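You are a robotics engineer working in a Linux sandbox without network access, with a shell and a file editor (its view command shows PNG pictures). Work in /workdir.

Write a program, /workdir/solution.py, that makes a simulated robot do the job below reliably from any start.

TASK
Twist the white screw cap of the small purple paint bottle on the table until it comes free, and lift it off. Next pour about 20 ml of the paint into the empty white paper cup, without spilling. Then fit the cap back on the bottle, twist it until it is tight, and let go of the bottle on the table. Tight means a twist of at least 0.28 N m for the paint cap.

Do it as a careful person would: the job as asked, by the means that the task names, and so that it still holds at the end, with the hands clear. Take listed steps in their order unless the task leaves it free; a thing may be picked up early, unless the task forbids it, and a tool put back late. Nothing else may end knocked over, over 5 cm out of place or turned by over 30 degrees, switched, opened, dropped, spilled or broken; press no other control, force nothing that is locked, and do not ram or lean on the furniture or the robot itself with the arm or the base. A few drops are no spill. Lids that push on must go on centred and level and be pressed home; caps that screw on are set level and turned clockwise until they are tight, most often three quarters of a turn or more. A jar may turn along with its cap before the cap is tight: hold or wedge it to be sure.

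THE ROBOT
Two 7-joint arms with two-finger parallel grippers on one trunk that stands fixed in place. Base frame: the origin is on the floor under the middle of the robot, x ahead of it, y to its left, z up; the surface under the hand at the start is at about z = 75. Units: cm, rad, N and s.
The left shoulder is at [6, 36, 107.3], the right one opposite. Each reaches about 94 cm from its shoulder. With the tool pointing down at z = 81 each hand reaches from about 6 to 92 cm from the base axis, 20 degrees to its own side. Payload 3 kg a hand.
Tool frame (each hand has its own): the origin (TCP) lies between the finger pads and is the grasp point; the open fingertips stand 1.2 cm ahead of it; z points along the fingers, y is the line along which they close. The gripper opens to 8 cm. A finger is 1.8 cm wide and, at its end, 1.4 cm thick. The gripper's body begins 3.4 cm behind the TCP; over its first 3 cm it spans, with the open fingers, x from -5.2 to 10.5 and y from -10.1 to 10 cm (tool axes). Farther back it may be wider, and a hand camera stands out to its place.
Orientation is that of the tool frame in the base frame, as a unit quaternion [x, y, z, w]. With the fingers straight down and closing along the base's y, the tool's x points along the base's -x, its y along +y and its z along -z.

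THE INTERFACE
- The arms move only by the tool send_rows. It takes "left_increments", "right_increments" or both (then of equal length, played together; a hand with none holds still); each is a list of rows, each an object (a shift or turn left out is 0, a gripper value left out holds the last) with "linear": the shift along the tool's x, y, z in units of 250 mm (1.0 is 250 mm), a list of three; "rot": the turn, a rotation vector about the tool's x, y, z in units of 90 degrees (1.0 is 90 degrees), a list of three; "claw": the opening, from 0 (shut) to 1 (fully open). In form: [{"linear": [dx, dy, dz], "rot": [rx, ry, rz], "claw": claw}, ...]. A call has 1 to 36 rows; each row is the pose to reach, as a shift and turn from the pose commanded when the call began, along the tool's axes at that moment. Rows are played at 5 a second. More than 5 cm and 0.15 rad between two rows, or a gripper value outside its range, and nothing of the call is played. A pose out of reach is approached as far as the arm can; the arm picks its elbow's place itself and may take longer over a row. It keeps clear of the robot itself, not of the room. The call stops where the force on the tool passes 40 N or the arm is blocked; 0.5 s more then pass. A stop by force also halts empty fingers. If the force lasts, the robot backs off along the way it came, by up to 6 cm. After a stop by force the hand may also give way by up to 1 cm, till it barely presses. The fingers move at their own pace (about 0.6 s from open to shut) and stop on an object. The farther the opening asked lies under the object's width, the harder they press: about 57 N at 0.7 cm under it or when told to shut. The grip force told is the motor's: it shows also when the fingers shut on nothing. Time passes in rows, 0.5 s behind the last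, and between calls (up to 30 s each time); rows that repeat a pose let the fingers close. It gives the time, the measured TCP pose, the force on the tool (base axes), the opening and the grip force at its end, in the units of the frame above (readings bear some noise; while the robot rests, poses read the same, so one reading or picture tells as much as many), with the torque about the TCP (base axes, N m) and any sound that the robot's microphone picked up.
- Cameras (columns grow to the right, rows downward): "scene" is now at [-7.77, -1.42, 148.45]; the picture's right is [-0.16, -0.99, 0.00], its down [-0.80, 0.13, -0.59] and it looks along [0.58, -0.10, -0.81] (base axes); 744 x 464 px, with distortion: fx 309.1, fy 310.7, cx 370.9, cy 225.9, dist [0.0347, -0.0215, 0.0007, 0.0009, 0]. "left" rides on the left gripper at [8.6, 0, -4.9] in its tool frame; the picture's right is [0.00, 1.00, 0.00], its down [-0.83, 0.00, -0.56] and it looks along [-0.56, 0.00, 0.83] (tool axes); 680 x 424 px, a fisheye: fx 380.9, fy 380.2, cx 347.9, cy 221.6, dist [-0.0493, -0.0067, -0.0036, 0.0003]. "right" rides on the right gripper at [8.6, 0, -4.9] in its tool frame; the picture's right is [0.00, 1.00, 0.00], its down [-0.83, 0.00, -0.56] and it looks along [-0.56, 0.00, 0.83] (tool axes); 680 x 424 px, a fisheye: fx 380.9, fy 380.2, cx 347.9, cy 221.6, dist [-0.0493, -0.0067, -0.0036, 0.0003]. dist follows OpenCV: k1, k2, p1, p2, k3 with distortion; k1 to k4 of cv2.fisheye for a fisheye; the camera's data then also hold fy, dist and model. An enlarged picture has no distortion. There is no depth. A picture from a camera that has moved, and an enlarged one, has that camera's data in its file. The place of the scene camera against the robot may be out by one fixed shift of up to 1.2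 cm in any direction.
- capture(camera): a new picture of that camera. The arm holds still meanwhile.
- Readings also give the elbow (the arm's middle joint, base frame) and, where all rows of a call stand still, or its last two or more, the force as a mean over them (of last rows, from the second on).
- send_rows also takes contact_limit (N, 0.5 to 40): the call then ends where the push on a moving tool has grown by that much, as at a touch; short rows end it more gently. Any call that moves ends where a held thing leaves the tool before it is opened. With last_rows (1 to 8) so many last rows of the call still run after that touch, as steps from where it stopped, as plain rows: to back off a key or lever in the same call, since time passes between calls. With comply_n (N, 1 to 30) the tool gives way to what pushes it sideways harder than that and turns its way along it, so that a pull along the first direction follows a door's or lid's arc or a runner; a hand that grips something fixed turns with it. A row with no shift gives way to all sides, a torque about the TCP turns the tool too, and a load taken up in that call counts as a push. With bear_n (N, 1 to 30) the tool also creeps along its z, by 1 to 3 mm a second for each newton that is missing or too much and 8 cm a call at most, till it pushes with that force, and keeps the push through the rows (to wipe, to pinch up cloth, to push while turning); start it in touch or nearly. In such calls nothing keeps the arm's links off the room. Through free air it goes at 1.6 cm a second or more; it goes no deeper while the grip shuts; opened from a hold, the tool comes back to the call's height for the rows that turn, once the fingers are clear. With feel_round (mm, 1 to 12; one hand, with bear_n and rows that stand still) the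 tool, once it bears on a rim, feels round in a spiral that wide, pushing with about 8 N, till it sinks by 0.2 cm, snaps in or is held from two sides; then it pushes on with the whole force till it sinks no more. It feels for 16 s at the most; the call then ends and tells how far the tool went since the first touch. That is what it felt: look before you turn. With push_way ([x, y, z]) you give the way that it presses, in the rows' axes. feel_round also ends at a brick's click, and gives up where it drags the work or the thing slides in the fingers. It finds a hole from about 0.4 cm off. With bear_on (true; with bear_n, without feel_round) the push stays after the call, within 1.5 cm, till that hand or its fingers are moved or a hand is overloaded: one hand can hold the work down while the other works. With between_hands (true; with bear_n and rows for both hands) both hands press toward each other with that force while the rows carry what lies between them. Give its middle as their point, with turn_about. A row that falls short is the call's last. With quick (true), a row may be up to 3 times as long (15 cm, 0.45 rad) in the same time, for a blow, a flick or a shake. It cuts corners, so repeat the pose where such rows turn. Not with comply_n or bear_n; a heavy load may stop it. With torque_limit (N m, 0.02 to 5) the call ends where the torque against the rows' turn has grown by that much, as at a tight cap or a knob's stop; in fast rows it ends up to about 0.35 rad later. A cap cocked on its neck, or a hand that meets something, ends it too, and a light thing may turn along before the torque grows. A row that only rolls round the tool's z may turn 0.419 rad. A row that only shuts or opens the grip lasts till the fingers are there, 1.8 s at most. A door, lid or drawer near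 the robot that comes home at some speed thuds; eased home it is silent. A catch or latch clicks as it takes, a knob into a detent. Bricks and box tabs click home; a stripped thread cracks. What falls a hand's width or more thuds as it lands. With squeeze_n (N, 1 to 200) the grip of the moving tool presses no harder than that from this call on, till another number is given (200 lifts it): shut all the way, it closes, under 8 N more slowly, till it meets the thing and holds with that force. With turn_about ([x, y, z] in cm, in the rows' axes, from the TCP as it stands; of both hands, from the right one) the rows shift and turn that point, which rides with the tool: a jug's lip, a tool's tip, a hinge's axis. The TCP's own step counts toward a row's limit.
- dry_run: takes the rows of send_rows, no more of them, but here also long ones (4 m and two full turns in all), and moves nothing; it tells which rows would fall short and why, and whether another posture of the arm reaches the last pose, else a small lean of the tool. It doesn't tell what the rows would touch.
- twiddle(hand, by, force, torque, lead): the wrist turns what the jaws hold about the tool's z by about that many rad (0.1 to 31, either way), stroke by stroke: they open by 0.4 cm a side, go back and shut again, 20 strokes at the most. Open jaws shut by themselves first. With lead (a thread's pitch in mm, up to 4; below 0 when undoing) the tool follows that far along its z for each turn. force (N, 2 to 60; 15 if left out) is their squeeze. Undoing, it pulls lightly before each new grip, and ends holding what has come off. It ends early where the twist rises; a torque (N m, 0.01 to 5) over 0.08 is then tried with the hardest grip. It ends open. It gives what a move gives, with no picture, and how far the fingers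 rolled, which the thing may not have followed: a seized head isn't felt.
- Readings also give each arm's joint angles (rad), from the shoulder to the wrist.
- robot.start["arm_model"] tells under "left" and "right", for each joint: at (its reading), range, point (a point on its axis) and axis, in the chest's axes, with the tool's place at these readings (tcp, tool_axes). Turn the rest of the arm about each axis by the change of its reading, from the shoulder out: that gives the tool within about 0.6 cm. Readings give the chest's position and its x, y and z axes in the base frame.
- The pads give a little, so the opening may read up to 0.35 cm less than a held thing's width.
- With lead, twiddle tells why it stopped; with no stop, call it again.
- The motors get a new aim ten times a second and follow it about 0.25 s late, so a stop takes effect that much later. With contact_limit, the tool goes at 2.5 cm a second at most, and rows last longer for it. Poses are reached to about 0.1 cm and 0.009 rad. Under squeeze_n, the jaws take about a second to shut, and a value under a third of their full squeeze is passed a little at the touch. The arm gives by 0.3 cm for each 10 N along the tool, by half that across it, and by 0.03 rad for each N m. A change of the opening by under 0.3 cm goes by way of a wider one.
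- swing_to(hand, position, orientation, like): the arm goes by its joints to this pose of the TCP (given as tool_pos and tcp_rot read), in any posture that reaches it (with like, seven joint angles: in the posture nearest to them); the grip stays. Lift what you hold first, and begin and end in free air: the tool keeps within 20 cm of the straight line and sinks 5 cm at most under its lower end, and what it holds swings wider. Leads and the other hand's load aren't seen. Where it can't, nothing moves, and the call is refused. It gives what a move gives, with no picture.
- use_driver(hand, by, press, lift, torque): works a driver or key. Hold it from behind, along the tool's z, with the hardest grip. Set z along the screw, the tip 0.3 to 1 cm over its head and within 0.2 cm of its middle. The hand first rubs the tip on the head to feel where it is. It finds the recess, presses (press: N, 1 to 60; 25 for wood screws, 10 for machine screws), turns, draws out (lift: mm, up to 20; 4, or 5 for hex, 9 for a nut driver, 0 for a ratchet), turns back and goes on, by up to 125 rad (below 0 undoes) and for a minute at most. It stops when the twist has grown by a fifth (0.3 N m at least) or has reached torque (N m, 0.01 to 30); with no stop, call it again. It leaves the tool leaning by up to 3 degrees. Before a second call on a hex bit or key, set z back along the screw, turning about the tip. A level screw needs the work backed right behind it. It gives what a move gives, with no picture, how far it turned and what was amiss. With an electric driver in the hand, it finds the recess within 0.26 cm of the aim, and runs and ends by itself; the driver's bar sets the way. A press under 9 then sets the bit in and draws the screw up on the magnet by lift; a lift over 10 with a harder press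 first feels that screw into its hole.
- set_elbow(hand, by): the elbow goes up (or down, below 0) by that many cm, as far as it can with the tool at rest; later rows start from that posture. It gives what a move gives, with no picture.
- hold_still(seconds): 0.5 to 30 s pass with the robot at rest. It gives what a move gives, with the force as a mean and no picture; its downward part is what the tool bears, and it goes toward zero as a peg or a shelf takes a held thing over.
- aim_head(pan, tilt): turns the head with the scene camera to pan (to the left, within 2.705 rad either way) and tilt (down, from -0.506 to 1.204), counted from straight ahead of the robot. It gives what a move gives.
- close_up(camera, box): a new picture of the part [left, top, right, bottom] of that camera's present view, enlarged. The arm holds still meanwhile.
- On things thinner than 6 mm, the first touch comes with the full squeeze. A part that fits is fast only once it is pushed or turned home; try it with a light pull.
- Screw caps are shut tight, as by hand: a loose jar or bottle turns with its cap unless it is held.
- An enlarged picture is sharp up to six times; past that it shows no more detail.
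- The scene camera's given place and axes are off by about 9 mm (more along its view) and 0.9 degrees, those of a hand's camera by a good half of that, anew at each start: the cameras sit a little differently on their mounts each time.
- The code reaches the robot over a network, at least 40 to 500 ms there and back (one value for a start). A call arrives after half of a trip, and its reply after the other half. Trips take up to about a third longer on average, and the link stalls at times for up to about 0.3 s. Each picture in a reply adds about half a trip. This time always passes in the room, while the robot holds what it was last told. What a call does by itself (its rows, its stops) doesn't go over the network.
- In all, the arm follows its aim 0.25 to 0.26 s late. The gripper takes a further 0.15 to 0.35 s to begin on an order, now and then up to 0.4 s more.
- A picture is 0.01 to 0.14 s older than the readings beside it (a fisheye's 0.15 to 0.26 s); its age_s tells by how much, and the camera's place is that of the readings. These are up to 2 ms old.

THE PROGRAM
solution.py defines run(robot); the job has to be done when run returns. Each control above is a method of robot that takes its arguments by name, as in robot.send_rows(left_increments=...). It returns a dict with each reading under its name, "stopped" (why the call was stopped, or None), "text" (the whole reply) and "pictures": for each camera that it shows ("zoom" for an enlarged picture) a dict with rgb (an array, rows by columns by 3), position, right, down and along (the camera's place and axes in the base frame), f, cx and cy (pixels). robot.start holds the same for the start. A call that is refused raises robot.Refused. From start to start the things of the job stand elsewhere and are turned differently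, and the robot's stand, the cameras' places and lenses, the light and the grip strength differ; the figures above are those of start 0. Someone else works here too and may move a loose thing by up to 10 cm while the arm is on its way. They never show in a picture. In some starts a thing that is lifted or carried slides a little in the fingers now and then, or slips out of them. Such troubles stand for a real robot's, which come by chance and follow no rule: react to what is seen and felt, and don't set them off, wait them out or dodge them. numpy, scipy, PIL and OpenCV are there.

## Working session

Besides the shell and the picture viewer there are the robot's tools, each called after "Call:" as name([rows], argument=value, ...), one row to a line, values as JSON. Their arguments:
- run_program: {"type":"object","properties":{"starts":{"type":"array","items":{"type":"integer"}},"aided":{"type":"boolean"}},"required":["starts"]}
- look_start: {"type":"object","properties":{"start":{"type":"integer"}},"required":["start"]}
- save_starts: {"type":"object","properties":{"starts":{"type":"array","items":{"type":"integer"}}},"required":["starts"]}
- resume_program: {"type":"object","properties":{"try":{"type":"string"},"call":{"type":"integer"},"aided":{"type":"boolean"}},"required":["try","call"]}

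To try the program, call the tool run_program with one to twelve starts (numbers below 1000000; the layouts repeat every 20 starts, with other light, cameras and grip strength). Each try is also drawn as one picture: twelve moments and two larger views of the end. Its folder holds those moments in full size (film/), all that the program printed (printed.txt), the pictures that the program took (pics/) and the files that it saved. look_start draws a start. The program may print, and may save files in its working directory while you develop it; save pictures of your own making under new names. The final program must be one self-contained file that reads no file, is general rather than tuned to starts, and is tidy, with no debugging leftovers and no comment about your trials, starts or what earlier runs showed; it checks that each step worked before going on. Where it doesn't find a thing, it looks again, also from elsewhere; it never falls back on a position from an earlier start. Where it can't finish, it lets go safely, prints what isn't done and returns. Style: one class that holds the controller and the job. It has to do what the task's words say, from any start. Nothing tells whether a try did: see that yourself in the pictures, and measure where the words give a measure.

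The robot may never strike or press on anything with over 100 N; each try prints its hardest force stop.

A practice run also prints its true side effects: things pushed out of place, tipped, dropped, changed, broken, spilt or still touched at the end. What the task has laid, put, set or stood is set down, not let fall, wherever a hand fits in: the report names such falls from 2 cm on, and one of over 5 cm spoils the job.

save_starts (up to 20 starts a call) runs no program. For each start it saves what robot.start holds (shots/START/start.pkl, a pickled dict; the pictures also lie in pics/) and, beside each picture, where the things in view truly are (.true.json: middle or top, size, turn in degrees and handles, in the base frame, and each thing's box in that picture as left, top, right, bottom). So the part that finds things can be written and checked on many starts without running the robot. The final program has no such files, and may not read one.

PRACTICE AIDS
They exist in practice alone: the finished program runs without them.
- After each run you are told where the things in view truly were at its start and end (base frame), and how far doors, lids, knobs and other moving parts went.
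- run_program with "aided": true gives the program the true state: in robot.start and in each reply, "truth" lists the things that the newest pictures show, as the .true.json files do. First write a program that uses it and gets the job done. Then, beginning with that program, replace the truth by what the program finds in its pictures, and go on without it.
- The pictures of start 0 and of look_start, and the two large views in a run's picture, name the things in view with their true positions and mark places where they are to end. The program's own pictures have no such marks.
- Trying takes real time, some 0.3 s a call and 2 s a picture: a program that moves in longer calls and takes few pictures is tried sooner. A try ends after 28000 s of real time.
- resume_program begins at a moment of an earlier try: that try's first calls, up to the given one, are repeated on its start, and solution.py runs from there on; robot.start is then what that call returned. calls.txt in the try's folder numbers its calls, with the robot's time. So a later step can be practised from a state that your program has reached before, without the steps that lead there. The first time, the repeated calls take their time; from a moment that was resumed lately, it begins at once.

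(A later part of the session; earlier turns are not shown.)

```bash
def find_cap(picture, centre=WORK_CENTRE, half=WORK_HALF):
    return best_pose(picture, Thing(CAP, grid(at_height(centre, CAP_ON_TABLE), half, 0.3), UP), 0.3, 0.48)


def find_cup(picture, centre=WORK_CENTRE, half=WORK_HALF):
    """Of the things shaped like a paper cup, the white one, or None."""
    places = grid(at_height(centre, TABLE + 0.25), half, 0.5)
    scores = search(picture, Thing(CUP, places, UP), 0.5)
    colours = log_colours(picture)
    pale = colours[(np.ptp(colours, axis=2) < 0.35) & (colours.mean(2) > np.median(colours.mean(2)))]
    cast = np.median(pale[:, 0] - pale[:, 1]) if len(pale) else 0.0
    found, least = None, 0.5
    while scores.max() > 0.28:
        place = places[scores.argmax()]
        scores[np.linalg.norm(places - place, axis=1) < 4] = 0
        cup, match, _ = refine([picture], Thing(CUP, place, UP), (0.3, 0.3, 0.05))
        lining = np.median(sample(colours, trace(picture, cup._replace(shape=CUP_LINING))[0])[0], axis=0)
        brightness = np.exp(lining.mean() - np.percentile(colours.mean(2), 90))
        match -= 4 * max(0, abs(lining[0] - lining[1] - cast) - 0.04) + max(0, 0.6 - brightness, brightness - 1)
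        if match > least:
            found, least = cup, match
    return found


def cup_wall(picture, cup):
    """Heights up the cup's far wall, and the log colours at them along a fan of lines."""
    heights = np.arange(-0.4, 4, 0.02)
    far = cup.base - picture["position"]
    ways = np.array([heading(np.degrees(np.arctan2(far[1], far[0])) + side) for side in range(-40, 41, 5)])
    points = cup.base + ways[:, None] * (CUP_RADIUS + CUP_TAPER * heights)[:, None] + np.outer(heights, UP)
    return heights, sample(log_colours(picture), project(picture, points))


def floor_height(picture, cup):
    """Where the empty cup's bright floor meets its wall."""
    heights, colours = cup_wall(picture, cup)
    light = np.median(colours.mean(2), axis=0)
    drop = (light[:-6] - light[6:]) * np.exp(-(((heights[3:-3] - CUP_FLOOR) / 0.45) ** 2))
    return heights[3 + drop.argmax()] if drop.max() > 0.03 else CUP_FLOOR


def paint_volume(picture, cup, floor):
    """Millilitres in the cup, from where the purple ends on its wall."""
    heights, colours = cup_wall(picture, cup)
    purple = colours @ np.array([1, -2, 1])
    drop = purple[:, :-10] - purple[:, 10:]
    painted = purple[:, :25].mean(1) - np.median(purple[:, -50:]) > 0.25
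    if painted.mean() < 0.5:
        return 0.0
    edge = np.median(heights[5 + drop[painted].argmax(1)])
    return np.pi * (CUP_RADIUS + CUP_TAPER * edge / 2) ** 2 * max(0, edge - floor + PAINT_DOME)


class PaintJob:
    """The robot's controller and the steps of the job."""

    def __init__(self, robot):
        self.robot = robot
        self.readings = dict(robot.start)
        self.mounts = {camera: np.zeros(6) for camera in ("left", "right", "scene")}
        self.loads = {}  # hand -> the thing that it holds, in its tool frame
        self.load_widths = {}
        self.bottle_shape = SHUT_BOTTLE
        self.station = np.array([47.0, 0.0, TABLE + 9.5])  # the bottle's foot while both hands work on it
        self.cup = None
        self.cup_floor = None
        self.undone = []

    # ------------------------------------------------------------ controller

    def call(self, control, **arguments):
        """Use a control, keep its readings and notice a thing that has left the fingers."""
        try:
            reply = getattr(self.robot, control)(**arguments)
        except self.robot.Refused as refusal:
            raise Setback(f"{control} was refused ({refusal})") from refusal
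        self.readings.update(reply)
        for hand in list(self.loads):
            if self.readings[f"{hand}_width"] < self.load_widths[hand] - 0.6:
                del self.loads[hand]
                raise Setback(f"the {hand} hand lost what it held")
        return reply

    def pose(self, hand):
        return np.array(self.readings[f"{hand}_tool_pos"]), Rotation.from_quat(self.readings[f"{hand}_tcp_rot"]).as_matrix()

    def play(self, hand, poses, **limits):
        """Go through poses of the base frame. Returns why the robot stopped early, or None."""
        for first in range(0, len(poses), 36):
            origin, axes = self.pose(hand)
            rows = [
                {
                    "linear": ((position - origin) @ axes / 25).tolist(),
                    "rot": (Rotation.from_matrix(axes.T @ rotation).as_rotvec() / (np.pi / 2)).tolist(),
                }
                for position, rotation in poses[max(0, first - 1) :][:36]
            ]
            stopped = self.call("send_rows", **{f"{hand}_increments": rows}, **limits)["stopped"]
            if stopped:
                return stopped
        return None

    def line(self, hand, position, rotation, step, twist=0.13):
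        """Poses along a straight line, turning the way that the wrist has room for."""
        origin, axes = self.pose(hand)
        change = Rotation.from_matrix(axes.T @ rotation).as_rotvec()
        wrist = self.readings[f"{hand}_joint angles"][6] - SIDE[hand] * change[2]
        wrist_middle = np.mean(self.robot.start["arm_model"][hand]["range"][6])
        if abs(change[2]) > 0.7 and abs(wrist - wrist_middle) > np.pi:
            change *= 1 - 2 * np.pi / np.linalg.norm(change)
        count = 1 + int(max(np.linalg.norm(position - origin) / step, np.linalg.norm(change) / twist))
        return [(origin + (position - origin) * k / count, axes @ turn(change * k / count)) for k in range(1, count + 1)]

    def follow(self, hand, poses, slack=1.5):
        """Go through poses in free air and check that the last one was reached."""
        stopped = self.play(hand, poses)
        if stopped or np.linalg.norm(self.pose(hand)[0] - poses[-1][0]) > slack:
            raise Setback(f"the {hand} hand did not get where it was sent ({stopped or 'out of reach'})")

    def move(self, hand, position, rotation=None, exact=False, slack=1.5):
        """Move in a straight line and come to rest; more gently with the bottle in the holder."""
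        rotation = self.pose(hand)[1] if rotation is None else rotation
        step = 2.0 if hand in self.loads else 3.5
        twist = 0.07 if hand == "left" and hand in self.loads else 0.13
        rest = [(position, rotation)] * 3
        self.follow(hand, self.line(hand, position, rotation, step, twist) + rest, slack)
        if exact and np.linalg.norm(self.pose(hand)[0] - position) > 0.08:
            self.follow(hand, rest)

    def shift(self, hand, by):
        self.move(hand, self.pose(hand)[0] + by)

    def rise(self, hand, height):
        """Go straight up until the tool is at least this high over the table."""
        missing = TABLE + height - self.pose(hand)[0][2]
        if missing > 0.5:
            self.shift(hand, missing * UP)

    def touch(self, hand, position, force, step=0.15):
        """Creep towards a position. Returns whether something resisted with that force on the way."""
        rotation = self.pose(hand)[1]
        poses = self.line(hand, position, rotation, step) + [(position, rotation)] * 2
        return self.play(hand, poses, contact_limit=force) is not None

    def roll(self, angle, **limits):
        """Turn the right hand along the thread. Returns how far it turned and whether it was stopped."""
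        origin, axes = self.pose("right")
        angles = np.linspace(0, angle, 2 + int(abs(angle) / 0.1))[1:]
        poses = [(origin + axes[:, 2] * THREAD_PITCH * a / (2 * np.pi), axes @ turn([0, 0, a])) for a in angles]
        stopped = self.play("right", poses, **limits)
        rest = (axes @ turn([0, 0, angle / 2])).T @ self.pose("right")[1]
        return angle / 2 + Rotation.from_matrix(rest).as_rotvec()[2], stopped is not None

    def swing(self, hand, position, rotation, like):
        orientation = Rotation.from_matrix(rotation).as_quat().tolist()
        self.call("swing_to", hand=hand, position=list(map(float, position)), orientation=orientation, like=like)

    def grip(self, hand, thing, least_width):
        self.call("send_rows", **{f"{hand}_increments": [{"claw": 0}]}, squeeze_n=200)
        self.load_widths[hand] = self.readings[f"{hand}_width"]
        if not least_width < self.load_widths[hand] < least_width + 1.2:
            self.release(hand)
            raise Setback(f"the {hand} hand missed its grip")
        self.note_load(hand, thing)

    def release(self, hand, opening=1.0):
        self.loads.pop(hand, None)
        if abs(self.readings[f"{hand}_width"] - 8 * opening) > 0.3:
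            self.call("send_rows", **{f"{hand}_increments": [{"claw": opening}]})

    def note_load(self, hand, thing):
        origin, axes = self.pose(hand)
        self.loads[hand] = Thing(thing.shape, (thing.base - origin) @ axes, thing.axis @ axes)

    def load(self, hand):
        """What the hand holds, in the base frame."""
        origin, axes = self.pose(hand)
        shape, base, axis = self.loads[hand]
        return Thing(shape, origin + axes @ base, axes @ axis)

    def holds_loose_cap(self):
        return "right" in self.loads and self.loads["right"].shape is CAP

    def points_down(self, hand):
        return self.pose(hand)[1][2, 2] < -0.9

    def look(self, camera):
        return remount(self.call("capture", camera=camera)["pictures"][camera], self.mounts[camera])

    def look_closer(self, camera, box):
        return remount(self.call("close_up", camera=camera, box=box)["pictures"]["zoom"], self.mounts[camera])

    # ------------------------------------------------------------ getting about

    def park(self, hand):
        """Take a hand up and out to its own side, out of the head camera's view."""
        self.rise(hand, 20)
        sideways = hand == "left" and not self.points_down(hand)
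        self.move(hand, np.array([45, 42 * SIDE[hand], TABLE + 31]), HOLDING if sideways else from_above(0))

    def turn_holder(self, sideways):
        """Swing the left arm between its posture for holding the bottle and that for reaching down."""
        if sideways == self.points_down("left"):
            self.park("left")
            if sideways:
                self.swing("left", self.pose("left")[0], HOLDING, [-0.2, 0.2, -0.45, 2.3, 1.05, 2.0, -2.65])
            else:
                self.swing("left", self.pose("left")[0], from_above(0), [0, -0.45, -0.1, 2.5, 0, 1.1, -0.15])

    def draw_holder_back(self):
        self.move("left", self.station + (0, 28, 15), HOLDING)

    def sightings(self, find):
        """Whatever find sees in one view after another: from the head, then from the right hand."""
        self.park("right")
        self.park("left")
        for pan, tilt in ((0, 0.8), (0.4, 0.8), (-0.4, 0.8), (0, 1.05)):
            self.call("aim_head", pan=pan, tilt=tilt)
            self.call("hold_still", seconds=0.5)
            if thing := find(self.look_closer("scene", [242, 140, 502, 302])):
                yield thing
        for y, yaw in ((-22, 0), (-22, 120), (8, 120), (8, 0)):
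            self.rise("right", 20)
            self.move("right", np.array([54, y, TABLE + 28]), from_above(yaw))
            if thing := find(self.look("right")):
                yield thing

    def look_for(self, find, name):
        for thing in self.sightings(find):
            return thing
        raise Setback(f"the {name} was not found")

    # ------------------------------------------------------------ taking and setting down

    def pick_up(self, hand, thing, rotation):
        """Come down over a standing bottle or the cap, look once more, grip it by the top and lift it."""
        self.move(hand, thing.base + (TOP_GRIP + 3) * UP, rotation)
        blocked = self.touch(hand, thing.base + (TOP_GRIP + 0.3) * UP, 8, step=0.5)
        seen, match, _ = refine([self.look(hand)], thing, (0.2, 0.2, 0))
        if blocked or match < 0.45 or np.linalg.norm(seen.base - thing.base) > 0.4:
            self.shift(hand, 5 * UP)
            raise Setback("the thing to be picked up is no longer between the fingers")
        self.move(hand, thing.base + TOP_GRIP * UP, rotation, exact=True)
        self.grip(hand, thing, 1.7)
        self.shift(hand, 2 * UP)

    def check_top_grip(self, hand):
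        """See how far what hangs in the fingers has slid down."""
        thing, match, _ = refine([self.look(hand)], self.load(hand), (0.03, 0.03, 0.4), axes=self.pose(hand)[1])
        if match > 0.35:
            self.note_load(hand, thing)

    def set_down(self, hand, place):
        """Stand what hangs in the fingers on the table, by touch, and let go of it."""
        shape, base, _ = self.loads[hand]
        place = at_height(place, CAP_ON_TABLE if shape is CAP else TABLE)
        rotation = frame(-UP, self.pose(hand)[1][:, 0])
        target = place - rotation @ base
        self.move(hand, at_height(target, self.pose(hand)[0][2]), rotation)
        self.move(hand, target + 1.6 * UP, rotation)
        if not self.touch(hand, target - 0.8 * UP, 3, step=0.2):
            raise Setback("the table was not felt")
        self.release(hand)
        self.rise(hand, 22)

    def survey_bottle(self, hand, bottle):
        """Circle over the standing bottle, to find both its place and how the hand's camera is mounted."""
        pictures = []
        for height, yaw in ((25, 30), (13, 70), (13, -14), (13, -98)):
            x, y = bottle.base[:2] - SHOULDER[hand]
            rotation = from_above(np.degrees(np.arctan2(y, x)) - SIDE[hand] * yaw)
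            self.move(hand, bottle.base + height * UP, rotation)
            pictures.append(self.look(hand))
            bottle = find_bottle(pictures[-1], bottle.shape, bottle.base, 14)
            if bottle is None or bottle.axis[2] < 0.5:
                raise Setback("the bottle no longer stands where it was seen")
        bottle, match, mount = refine(pictures, bottle, (0.6, 0.6, 0), mount=(0.4, 0.4, 0.8, 0.008, 0.008, 0.008))
        if match < 0.6:
            raise Setback("the views of the bottle disagree")
        self.mounts[hand] += mount
        return bottle

    def raise_fallen_bottle(self, bottle):
        """Take the lying bottle with the left hand, in the grip that it has for holding it upright."""
        self.turn_holder(sideways=False)
        self.release("left")
        pictures = []
        for height in (18, 6):
            self.move("left", bottle.base + BODY_GRIP * bottle.axis + height * UP, frame(-UP, -bottle.axis))
            pictures.append(self.look("left"))
            bottle = find_bottle(pictures[-1], bottle.shape, bottle.base, 16)
            if bottle is None or bottle.axis[2] > 0.5:
                raise Setback("the bottle no longer lies where it was seen")
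        bottle, _, _ = refine(pictures[-1:], bottle, (0.4, 0.4, 0.3), (0, 0, 0.08))
        self.move("left", at_height(bottle.base + BODY_GRIP * bottle.axis, TABLE + 6), frame(-UP, -bottle.axis))
        if self.touch("left", at_height(self.pose("left")[0], TABLE + 1.7), 8, step=0.5):
            raise Setback("the fingers met something beside the lying bottle")
        self.grip("left", bottle, 2.7)
        self.turn_holder(sideways=True)

    def fetch_bottle(self):
        """Get the bottle from the table into a hand."""
        bottle = self.look_for(lambda picture: find_bottle(picture, self.bottle_shape), "bottle")
        if bottle.axis[2] < 0.5:
            self.raise_fallen_bottle(bottle)
            return
        if np.linalg.norm(bottle.base[:2] - SHOULDER["right"]) > DOWNWARD_REACH:
            self.turn_holder(sideways=False)
            self.release("left")
            bottle = self.survey_bottle("left", bottle)
            self.pick_up("left", bottle, self.pose("left")[1])
            self.set_down("left", self.station)
            self.park("left")
            bottle = bottle._replace(base=at_height(self.station, TABLE))
        self.turn_holder(sideways=True)
        self.release("right")
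        bottle = self.survey_bottle("right", bottle)
        self.pick_up("right", bottle, self.pose("right")[1])

    def lay_cap_down(self):
        if self.holds_loose_cap():
            place = self.station + (0, -16, 0)
            self.move("right", at_height(place, self.pose("right")[0][2]), from_above(90))
            self.set_down("right", place)

    def fetch_cap(self):
        self.release("right")
        self.rise("right", 22)
        self.draw_holder_back()
        self.move("right", self.station + (0, -14, 14), from_above(90))
        cap = find_cap(self.look("right")) or self.look_for(find_cap, "cap")
        for height in (15, 7):
            self.move("right", at_height(cap.base, TABLE + height), from_above(90))
            picture = self.look("right")
            cap = find_cap(picture, cap.base, 12)
            if cap is None:
                raise Setback("the cap no longer lies where it was seen")
        cap, match, _ = refine([picture], cap, (0.2, 0.2, 0))
        if match < 0.55:
            raise Setback("the cap does not lie flat on the table")
        self.pick_up("right", cap, from_above(90))

    # ------------------------------------------------------------ work with both hands

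    def hold_bottle(self):
        """See to it that the left hand has the bottle round its middle."""
        if "left" not in self.loads:
            self.lay_cap_down()
        if not self.loads:
            self.fetch_bottle()
        if "left" in self.loads:
            return
        self.release("left")
        self.move("right", self.station + TOP_GRIP * UP, from_above(STROKE_YAWS[0]))
        self.draw_holder_back()
        self.move("left", self.station + (0, 8, BODY_GRIP), HOLDING)
        self.check_top_grip("right")
        bottle = self.load("right")
        self.move("left", bottle.base + BODY_GRIP * bottle.axis, HOLDING, exact=True)
        self.grip("left", bottle, 2.7)

    def over_bottle(self, height, yaw, exact=False):
        """Put the right hand on the held bottle's axis, this far above its grip on the shut cap."""
        bottle = self.load("left")
        rotation = from_above(yaw, bottle.axis)
        offset = self.loads["right"].base if "right" in self.loads else (0, 0, TOP_GRIP)
        self.move("right", bottle.base + height * bottle.axis - rotation @ offset, rotation, exact)

    def check_holder(self, pictures, least):
        """See how the bottle sits in the left hand. Returns whether the pictures show it well enough."""
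        bottle, match, _ = refine(pictures, self.load("left"), (0.6, 0.1, 0.4), (0, 0.05, 0.02), axes=self.pose("left")[1])
        if match > least:
            self.note_load("left", bottle)
        return match > least

    def meet_at_station(self):
        """Bring the bottle to the station and the right hand over it, and see how both loads sit."""
        if np.linalg.norm(self.load("left").base - self.station) > 2:
            self.move("right", at_height(self.station + (0, -16, 0), self.pose("right")[0][2]), from_above(90))
            self.move("left", self.station - HOLDING @ self.loads["left"].base, HOLDING)
        self.rise("right", self.station[2] - TABLE + TOP_GRIP + 4)
        pictures = []
        for yaw in (90, 180):
            self.over_bottle(4, yaw)
            pictures.append(self.look("right"))
        if not self.check_holder(pictures, 0.4):
            raise Setback("the bottle was not seen in the left hand")

    def grip_top(self, yaw):
        """Have the right hand hold the top of the held bottle squarely, at this yaw."""
        bottle = self.load("left")
        position, rotation = self.pose("right")
        off_centre = np.linalg.norm(bottle.base + TOP_GRIP * bottle.axis - position)
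        if "right" in self.loads and off_centre < 0.55 and np.allclose(rotation, from_above(yaw), atol=0.15):
            return
        if off_centre > 2.5:
            self.meet_at_station()
            self.release("right", 0.5)
            self.over_bottle(2.5, yaw)
        self.release("right", 0.5)
        self.over_bottle(0.1, yaw, exact=True)
        self.grip("right", self.load("left"), 1.7)

    def unscrew(self):
        """Turn the cap until a light pull lifts it off."""
        for _ in range(3):
            self.grip_top(STROKE_YAWS[0])
            self.roll(-np.radians(np.ptp(STROKE_YAWS)))
            if not self.touch("right", self.pose("right")[0] + 1.5 * self.load("left").axis, 4, step=0.25):
                self.name_bottle(OPEN_BOTTLE)
                self.loads["right"] = self.loads["right"]._replace(shape=CAP)
                return
        raise Setback("the cap does not come free")

    def name_bottle(self, shape):
        self.bottle_shape = shape
        self.loads = {hand: thing._replace(shape=shape) for hand, thing in self.loads.items()}

    def cap_gap(self):
        """How far the held cap is above where it sits when it is shut."""
        bottle = self.load("left")
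        return (self.load("right").base - bottle.base) @ bottle.axis

    def seat_cap(self):
        """Set the cap level on the neck; if it lands on the lip, feel for the way down."""
        self.meet_at_station()
        self.over_bottle(3, STROKE_YAWS[1])
        self.check_top_grip("right")
        self.over_bottle(1.8, STROKE_YAWS[1], exact=True)
        touched = self.touch("right", self.pose("right")[0] - 2.3 * self.load("left").axis, 4, step=0.12)
        if touched and self.cap_gap() > 0.6:
            self.call("send_rows", right_increments=[{}] * 3, bear_n=5, feel_round=4)
        if not touched or self.cap_gap() > 0.7:
            self.shift("right", 3 * UP)
            raise Setback("the cap did not go over the neck")

    def screw_on(self):
        """Turn the seated cap until it binds, then in small steps until the twist shows that it is tight."""
        turned, binds = 0.0, False
        while not binds and turned < 4 * np.pi:
            self.grip_top(STROKE_YAWS[1])
            angle, binds = self.roll(np.radians(np.ptp(STROKE_YAWS)), torque_limit=0.2)
            turned += angle
        twists = [0.0]
        while binds and turned > LEAST_TURN and max(twists) < TIGHT_TORQUE and len(twists) < 16:
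            self.roll(0.04)
            twists.append((self.readings["right_ft_torque"][2] - self.readings["left_ft_torque"][2]) / 2)
        if max(twists) < LEAST_TORQUE:
            self.unscrew()
            raise Setback(f"the cap did not run true on its thread ({np.degrees(turned):.0f} degrees turned)")
        self.name_bottle(SHUT_BOTTLE)
        print(f"The cap is tight: {max(twists):.2f} N m after {np.degrees(turned):.0f} degrees.")

    # ------------------------------------------------------------ pouring

    def watch_cup(self, cup):
        """Put the right hand's camera where it sees into the cup. Returns the cup as seen from there, or None."""
        for height in (24, 18, 18):
            eye = cup.base + (0, -11.5, CUP_HEIGHT + height)
            self.move("right", eye - WATCHING @ CAMERA_ON_TOOL, WATCHING, slack=5)
            expected, cup = cup, find_cup(self.look("right"), cup.base, 16)
            if cup is None or (height == 18 and np.linalg.norm(cup.base - expected.base) < 1):
                return cup
        return None

    def pouring_pose(self, tilt):
        """The left hand's pose with the bottle's lip over the cup and its foot clear of the rim."""
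        cos, sin = heading(tilt)[:2]
        rotation = turn(np.cross(UP, POUR_WAY) * np.radians(tilt)) @ POURING
        lip = self.cup.base + 0.6 * POUR_WAY + (CUP_HEIGHT + max(2.4, 1.3 + MOUTH * cos)) * UP
        _, base, axis = self.loads["left"]
        return lip - MOUTH_RADIUS * (cos * POUR_WAY - sin * UP) - rotation @ (base + MOUTH * axis), rotation

    def tip(self, start, end):
        tilts = np.linspace(start, end, 2 + int(abs(end - start) / 7))[1:]
        self.follow("left", [self.pouring_pose(tilt) for tilt in tilts])

    def measure_paint(self, box):
        picture = self.look_closer("right", box)
        if agreement(picture, blur(cues(picture), 3), self.cup)[0] < 0.2:
            raise Setback("the cup is no longer under the bottle")
        if self.cup_floor is None:
            self.cup_floor = floor_height(picture, self.cup)
        return paint_volume(picture, self.cup, self.cup_floor)

    def dose(self, box, volume):
        """Tip the bottle further while the paint runs too slowly, and right it just before the dose is in."""
        tilt, goal, flow, clock = READY_TILT, FIRST_TILT, 0.0, self.readings["clock"]
        try:
            while volume + 0.9 * flow < DOSE - 0.5 and tilt < MOST_TILT:
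                self.tip(tilt, goal)
                tilt, earlier, volume = goal, volume, self.measure_paint(box)
                flow = (flow + max(0, volume - earlier) / (self.readings["clock"] - clock)) / 2
                clock = self.readings["clock"]
                goal = tilt + np.clip(0.2 * (DOSE - volume - 3 * flow), 0.6, 4)
        finally:
            if "left" in self.loads:
                self.tip(goal, READY_TILT)
        self.call("hold_still", seconds=2)  # the last drops fall into the cup
        return self.measure_paint(box)

    # ------------------------------------------------------------ the steps of the job

    def open_bottle(self):
        if self.cup is None:
            self.cup = self.look_for(find_cup, "white cup")
            self.station[0] = np.clip(self.cup.base[0] - 19, 39, self.station[0])
        self.hold_bottle()
        self.unscrew()

    def pour(self):
        self.hold_bottle()
        if not self.holds_loose_cap():
            self.release("right", 0.5)
        self.rise("right", 22)
        self.lay_cap_down()
        self.release("right")
        self.rise("left", 18)
        self.draw_holder_back()
        cup = self.watch_cup(self.cup) or next(filter(None, map(self.watch_cup, self.sightings(find_cup))), None)
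        if cup is None:
            raise Setback("the white cup was not found")
        self.cup = cup
        position, rotation = self.pouring_pose(READY_TILT)
        self.move("left", position + 5 * UP - 3 * POUR_WAY, rotation)
        self.move("left", position, rotation)
        picture = self.look("right")
        self.check_holder([picture], 0.45)
        u, v = np.clip(project(picture, cup.base + 6 * UP), 75, np.array(picture["rgb"].shape[1::-1]) - 75)
        box = [int(u) - 75, int(v) - 75, int(u) + 75, int(v) + 75]
        volume = self.measure_paint(box)
        for _ in range(2):
            if volume < DOSE - 2:
                volume = self.dose(box, volume)
        if volume < DOSE - 2:
            raise Setback(f"only {volume:.0f} ml came out")
        print(f"Poured {volume:.1f} ml.")

    def close_bottle(self):
        self.hold_bottle()
        if not self.holds_loose_cap():
            self.fetch_cap()
        self.seat_cap()
        self.screw_on()

    def stand_bottle(self):
        self.lay_cap_down()
        if not self.loads:
            self.fetch_bottle()
        if "right" not in self.loads:
            self.grip_top(90)
        if "left" in self.loads:
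            self.note_load("right", self.load("left"))
            self.release("left")
            self.shift("left", (0, 14, 0))
            self.draw_holder_back()
        self.set_down("right", self.station)
        bottle = find_bottle(self.look("right"), self.bottle_shape, self.station, 16)
        if bottle is None or bottle.axis[2] < 0.5:
            raise Setback("the bottle is not seen standing")

    def withdraw(self):
        for hand in ("right", "left"):
            if hand not in self.loads:
                self.release(hand)
                self.park(hand)

    def attempt(self, step, failure):
        """Do a step, starting it anew after each setback. Returns whether it was done."""
        for _ in range(5):
            try:
                step()
                return True
            except Setback as setback:
                print(f"Setback: {setback}.")
        self.undone.append(failure)
        return False

    def run(self):
        opened = self.attempt(self.open_bottle, "the bottle was not opened and no paint was poured")
        if opened:
            self.attempt(self.pour, "the 20 ml were not poured")
            self.attempt(self.close_bottle, "the cap is not screwed on tight")
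        if opened or self.loads:
            self.attempt(self.stand_bottle, "the bottle does not stand on the table")
        self.attempt(self.withdraw, "the hands are not clear")
        print(f"Not done: {'; '.join(self.undone)}." if self.undone else "The job is done.")


def run(robot):
    PaintJob(robot).run()
E
cat > wrap.py <<'E'

import json, time, sys, pickle
np.set_printoptions(precision=2, suppress=True, linewidth=170)
_refine, _Job, LOG, META, TRUTH = refine, PaintJob, [], [], {}
def log(*a): LOG.append(' '.join(str(x) for x in a))
def stack():
    f=sys._getframe(2); n=[]
    while f and f.f_code.co_name not in('attempt','run'): n.append(f.f_code.co_name); f=f.f_back
    return [x for x in n[::-1] if x not in('call','play','follow','look','look_closer')]
def refine(pictures, thing, *a, **k):
    t,m,mo=_refine(pictures,thing,*a,**k); o=''
    name,h=('paint cap',8.4) if thing.shape is CAP else ('paper cup',3.55) if thing.shape is CUP else ('paint bottle',4.4)
    if name in TRUTH: o=f'ERR {t.base+h*t.axis-TRUTH[name]}'
    log('   FIT',stack()[-1],name,t.base,t.axis,'d',t.base-thing.base,round(m,2),mo if mo.any() else '',o); return t,m,mo
class PaintJob(_Job):
    n=0
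    def call(s,control,**kw):
        s.n+=1
        try: return _Job.call(s,control,**kw)
        finally:
            r=s.readings; tr=[t for t in r.get('truth',[]) if t['name'] in('paint bottle','paint cap') or t['name']=='paper cup' and t['yaw']!=-90]
            TRUTH.clear(); TRUTH.update({t['name']:np.array(t['centre']) for t in tr})
            h='left' if 'left_increments' in kw or kw.get('hand')=='left' else 'right'
            if control in('capture','close_up'):
                META.append(dict(label=stack()[-1],n=s.n,mount=s.mounts[kw['camera']].tolist(),**{k:r[k] for k in r if k.endswith(('tool_pos','tcp_rot','width','clock'))},truth=tr))
                log(s.n,r['clock'],'PIC',stack()[-1],[(t['name'][6:],t['centre'],t['tilt']) for t in tr])
            else: log(s.n,r['clock'],'/'.join(stack()[-3:]),h[0],r[h+'_tool_pos'],'q',np.round(r[h+'_joint angles'],1),'w',r['right_width'],r['left_width'],'F',r[h+'_contact_force'],'T',r['right_ft_torque'][2],(r.get('stopped') or '')[:80])
    def measure_paint(s,box):
        v=_Job.measure_paint(s,box); log('   VOL',round(v,1),'floor',round(s.cup_floor,2),'tilt',round(np.degrees(np.arccos(s.load('left').axis[2])),1)); return v
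    def cap_gap(s):
        g=_Job.cap_gap(s); log('   GAP',round(g,2)); return g
def run(robot):
    try: PaintJob(robot).run()
    finally: open('log.txt','w').write('\n'.join(LOG)+'\n'); json.dump(META,open('meta.json','w'))
E
python3 - <<'E'
import re
s=open('main.py').read()
s=s.replace("""                for position, rotation in poses[max(0, first - 1) :][:36]""","""                for position, rotation in poses[first : first + 36]""")
open('main.py','w').write(s)
E
cat > t6.py <<'E'
from main import *
from data import run as ld, tr, S8
import pickle,time
np.set_printoptions(precision=2,suppress=True,linewidth=170)
CAL=pickle.load(open('cal.pkl','rb'))
for d in S8:
    R0=ld(d); R={k:[remount(c,CAL[d]*(k!='scene')) for c in v] for k,v in R0.items()}; t0=time.time()
    b=tr(R['near'][0],'paint bottle')-[0,0,4.4]; C=at_height(tr(R['cup'][0],'paper cup'),75.3)
    o=f"{d} {find_bottle(R['scene'][0],SHUT_BOTTLE).base-b} {find_cup(R['scene'][0]).base-C} {time.time()-t0:.1f}"
    P=R0['far']+R0['near'][:3]; B=[find_bottle(c,SHUT_BOTTLE,b+.2,14) for c in P]
    t,m,mo=refine(P,B[-1],(.6,.6,0),mount=(.4,.4,.8,.008,.008,.008)); o+=f' {[x.axis[2] for x in B]==[1]*4} {t.base-b} {m:.2f} {(mo-CAL[d])[:3]}'
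    o+=' last %.2f'%refine(R['near'][3:],t,(.2,.2,0))[1]
    cup=find_cup(R['cup'][1],C+.2,16); o+=f" cup {cup.base-C} {floor_height(R['empty'][0],cup):.2f} {agreement(R['empty'][0],blur(cues(R['empty'][0]),3),cup)[0]:.2f}"
    k=find_cap(R['capdown'][0]); o+=f" cap {k.base+8.4*UP-tr(R['capdown'][0],'paint cap')}"
    print(o)
    if 'final' in R:
        fl=floor_height(R['empty'][0],cup); cs=[c for k in R if k.startswith('pour') or k=='final' for c in R[k]]
        print('    ',np.array([paint_volume(c,cup,fl) for c in cs]).round(1),min(agreement(c,blur(cues(c),3),cup)[0] for c in cs),[agreement(cs[0],blur(cues(cs[0]),3),cup._replace(base=cup.base+x))[0].round(2) for x in ([.5,0,0],[0,.5,0],[1,0,0],[0,1,0])])
E
python3 t6.py
```

```text
008_start2 [-0.9  0.8  0. ] [-0.68  0.81 -0.04] 2.2 True [ 0.04 -0.03  0.  ] 0.82 [-0.03 -0.08  0.04] last 0.78 cup [-0.02 -0.03 -0.05] 0.38 0.42 cap [-0.    0.1   0.08]
008_start5 [0.9 0.1 0. ] [ 1.53 -0.22 -0.05] 1.5 True [-0.04  0.02  0.  ] 0.81 [ 0.02 -0.04 -0.01] last 0.87 cup [ 0.04 -0.01 -0.04] 0.32 0.49 cap [-0.1  -0.    0.08]
     [ 0.   0.   0.   0.   4.6  9.6 10.9 11.9 14.2 15.5 17.9 18.6 19.9] 0.4544712884232651 [np.float64(0.13), np.float64(0.11), np.float64(0.05), np.float64(-0.0)]
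008_start6 [-0.1  2.   0. ] [ 0.22  1.98 -0.05] 1.9 True [-0.05 -0.02  0.  ] 0.79 [ 0.03 -0.09 -0.06] last 0.85 cup [ 0.02 -0.   -0.06] 0.32 0.47 cap [-0.1  -0.1   0.08]
008_start7 [0.9 1.1 0. ] [ 1.29  0.69 -0.03] 1.9 True [-0.05 -0.05  0.  ] 0.76 [0.08 0.03 0.03] last 0.82 cup [-0.02 -0.02 -0.08] 0.32 0.51 cap [-0.1  -0.2   0.08]
     [ 0.   0.   0.   0.   5.8  9.  11.2 13.2 15.2 18.2 19.2 19.9 20.3] 0.44859602885995403 [np.float64(0.11), np.float64(0.19), np.float64(0.03), np.float64(0.11)]
008_start9 [ 2.7 -0.2  0. ] [ 2.48 -0.37 -0.06] 1.5 True [-0.06  0.02  0.  ] 0.79 [ 0.04 -0.04  0.01] last 0.80 cup [-0.02  0.03 -0.02] 0.36 0.52 cap [-0.1   0.1   0.08]
008_start10 [-0.6 -1.   0. ] [-1.04 -0.83 -0.05] 1.8 True [0.06 0.05 0.  ] 0.79 [ 0.04 -0.02 -0.08] last 0.77 cup [ 0.11  0.05 -0.08] 0.34 0.48 cap [ 0.1  -0.    0.08]
     [ 0.   0.   0.   0.   7.1 10.9 13.5 15.9 17.9 19.9 21.7 22.4 22. ] 0.36295541434480055 [np.float64(0.16), np.float64(0.18), np.float64(0.03), np.float64(0.13)]
008_start13 [-3.  -1.2  0. ] [-4.19 -1.68 -0.07] 1.9 True [-0.03 -0.05  0.  ] 0.81 [0.03 0.09 0.  ] last 0.84 cup [ 0.02 -0.05 -0.03] 0.32 0.47 cap [-0.1  -0.    0.08]
008_start17 [ 0.4 -0.2  0. ] [-0.11 -0.37 -0.05] 2.0 True [-0.08  0.01  0.  ] 0.83 [-0.06 -0.05  0.07] last 0.80 cup [-0.08  0.01 -0.06] 0.32 0.44 cap [-0.2   0.2   0.08]
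```

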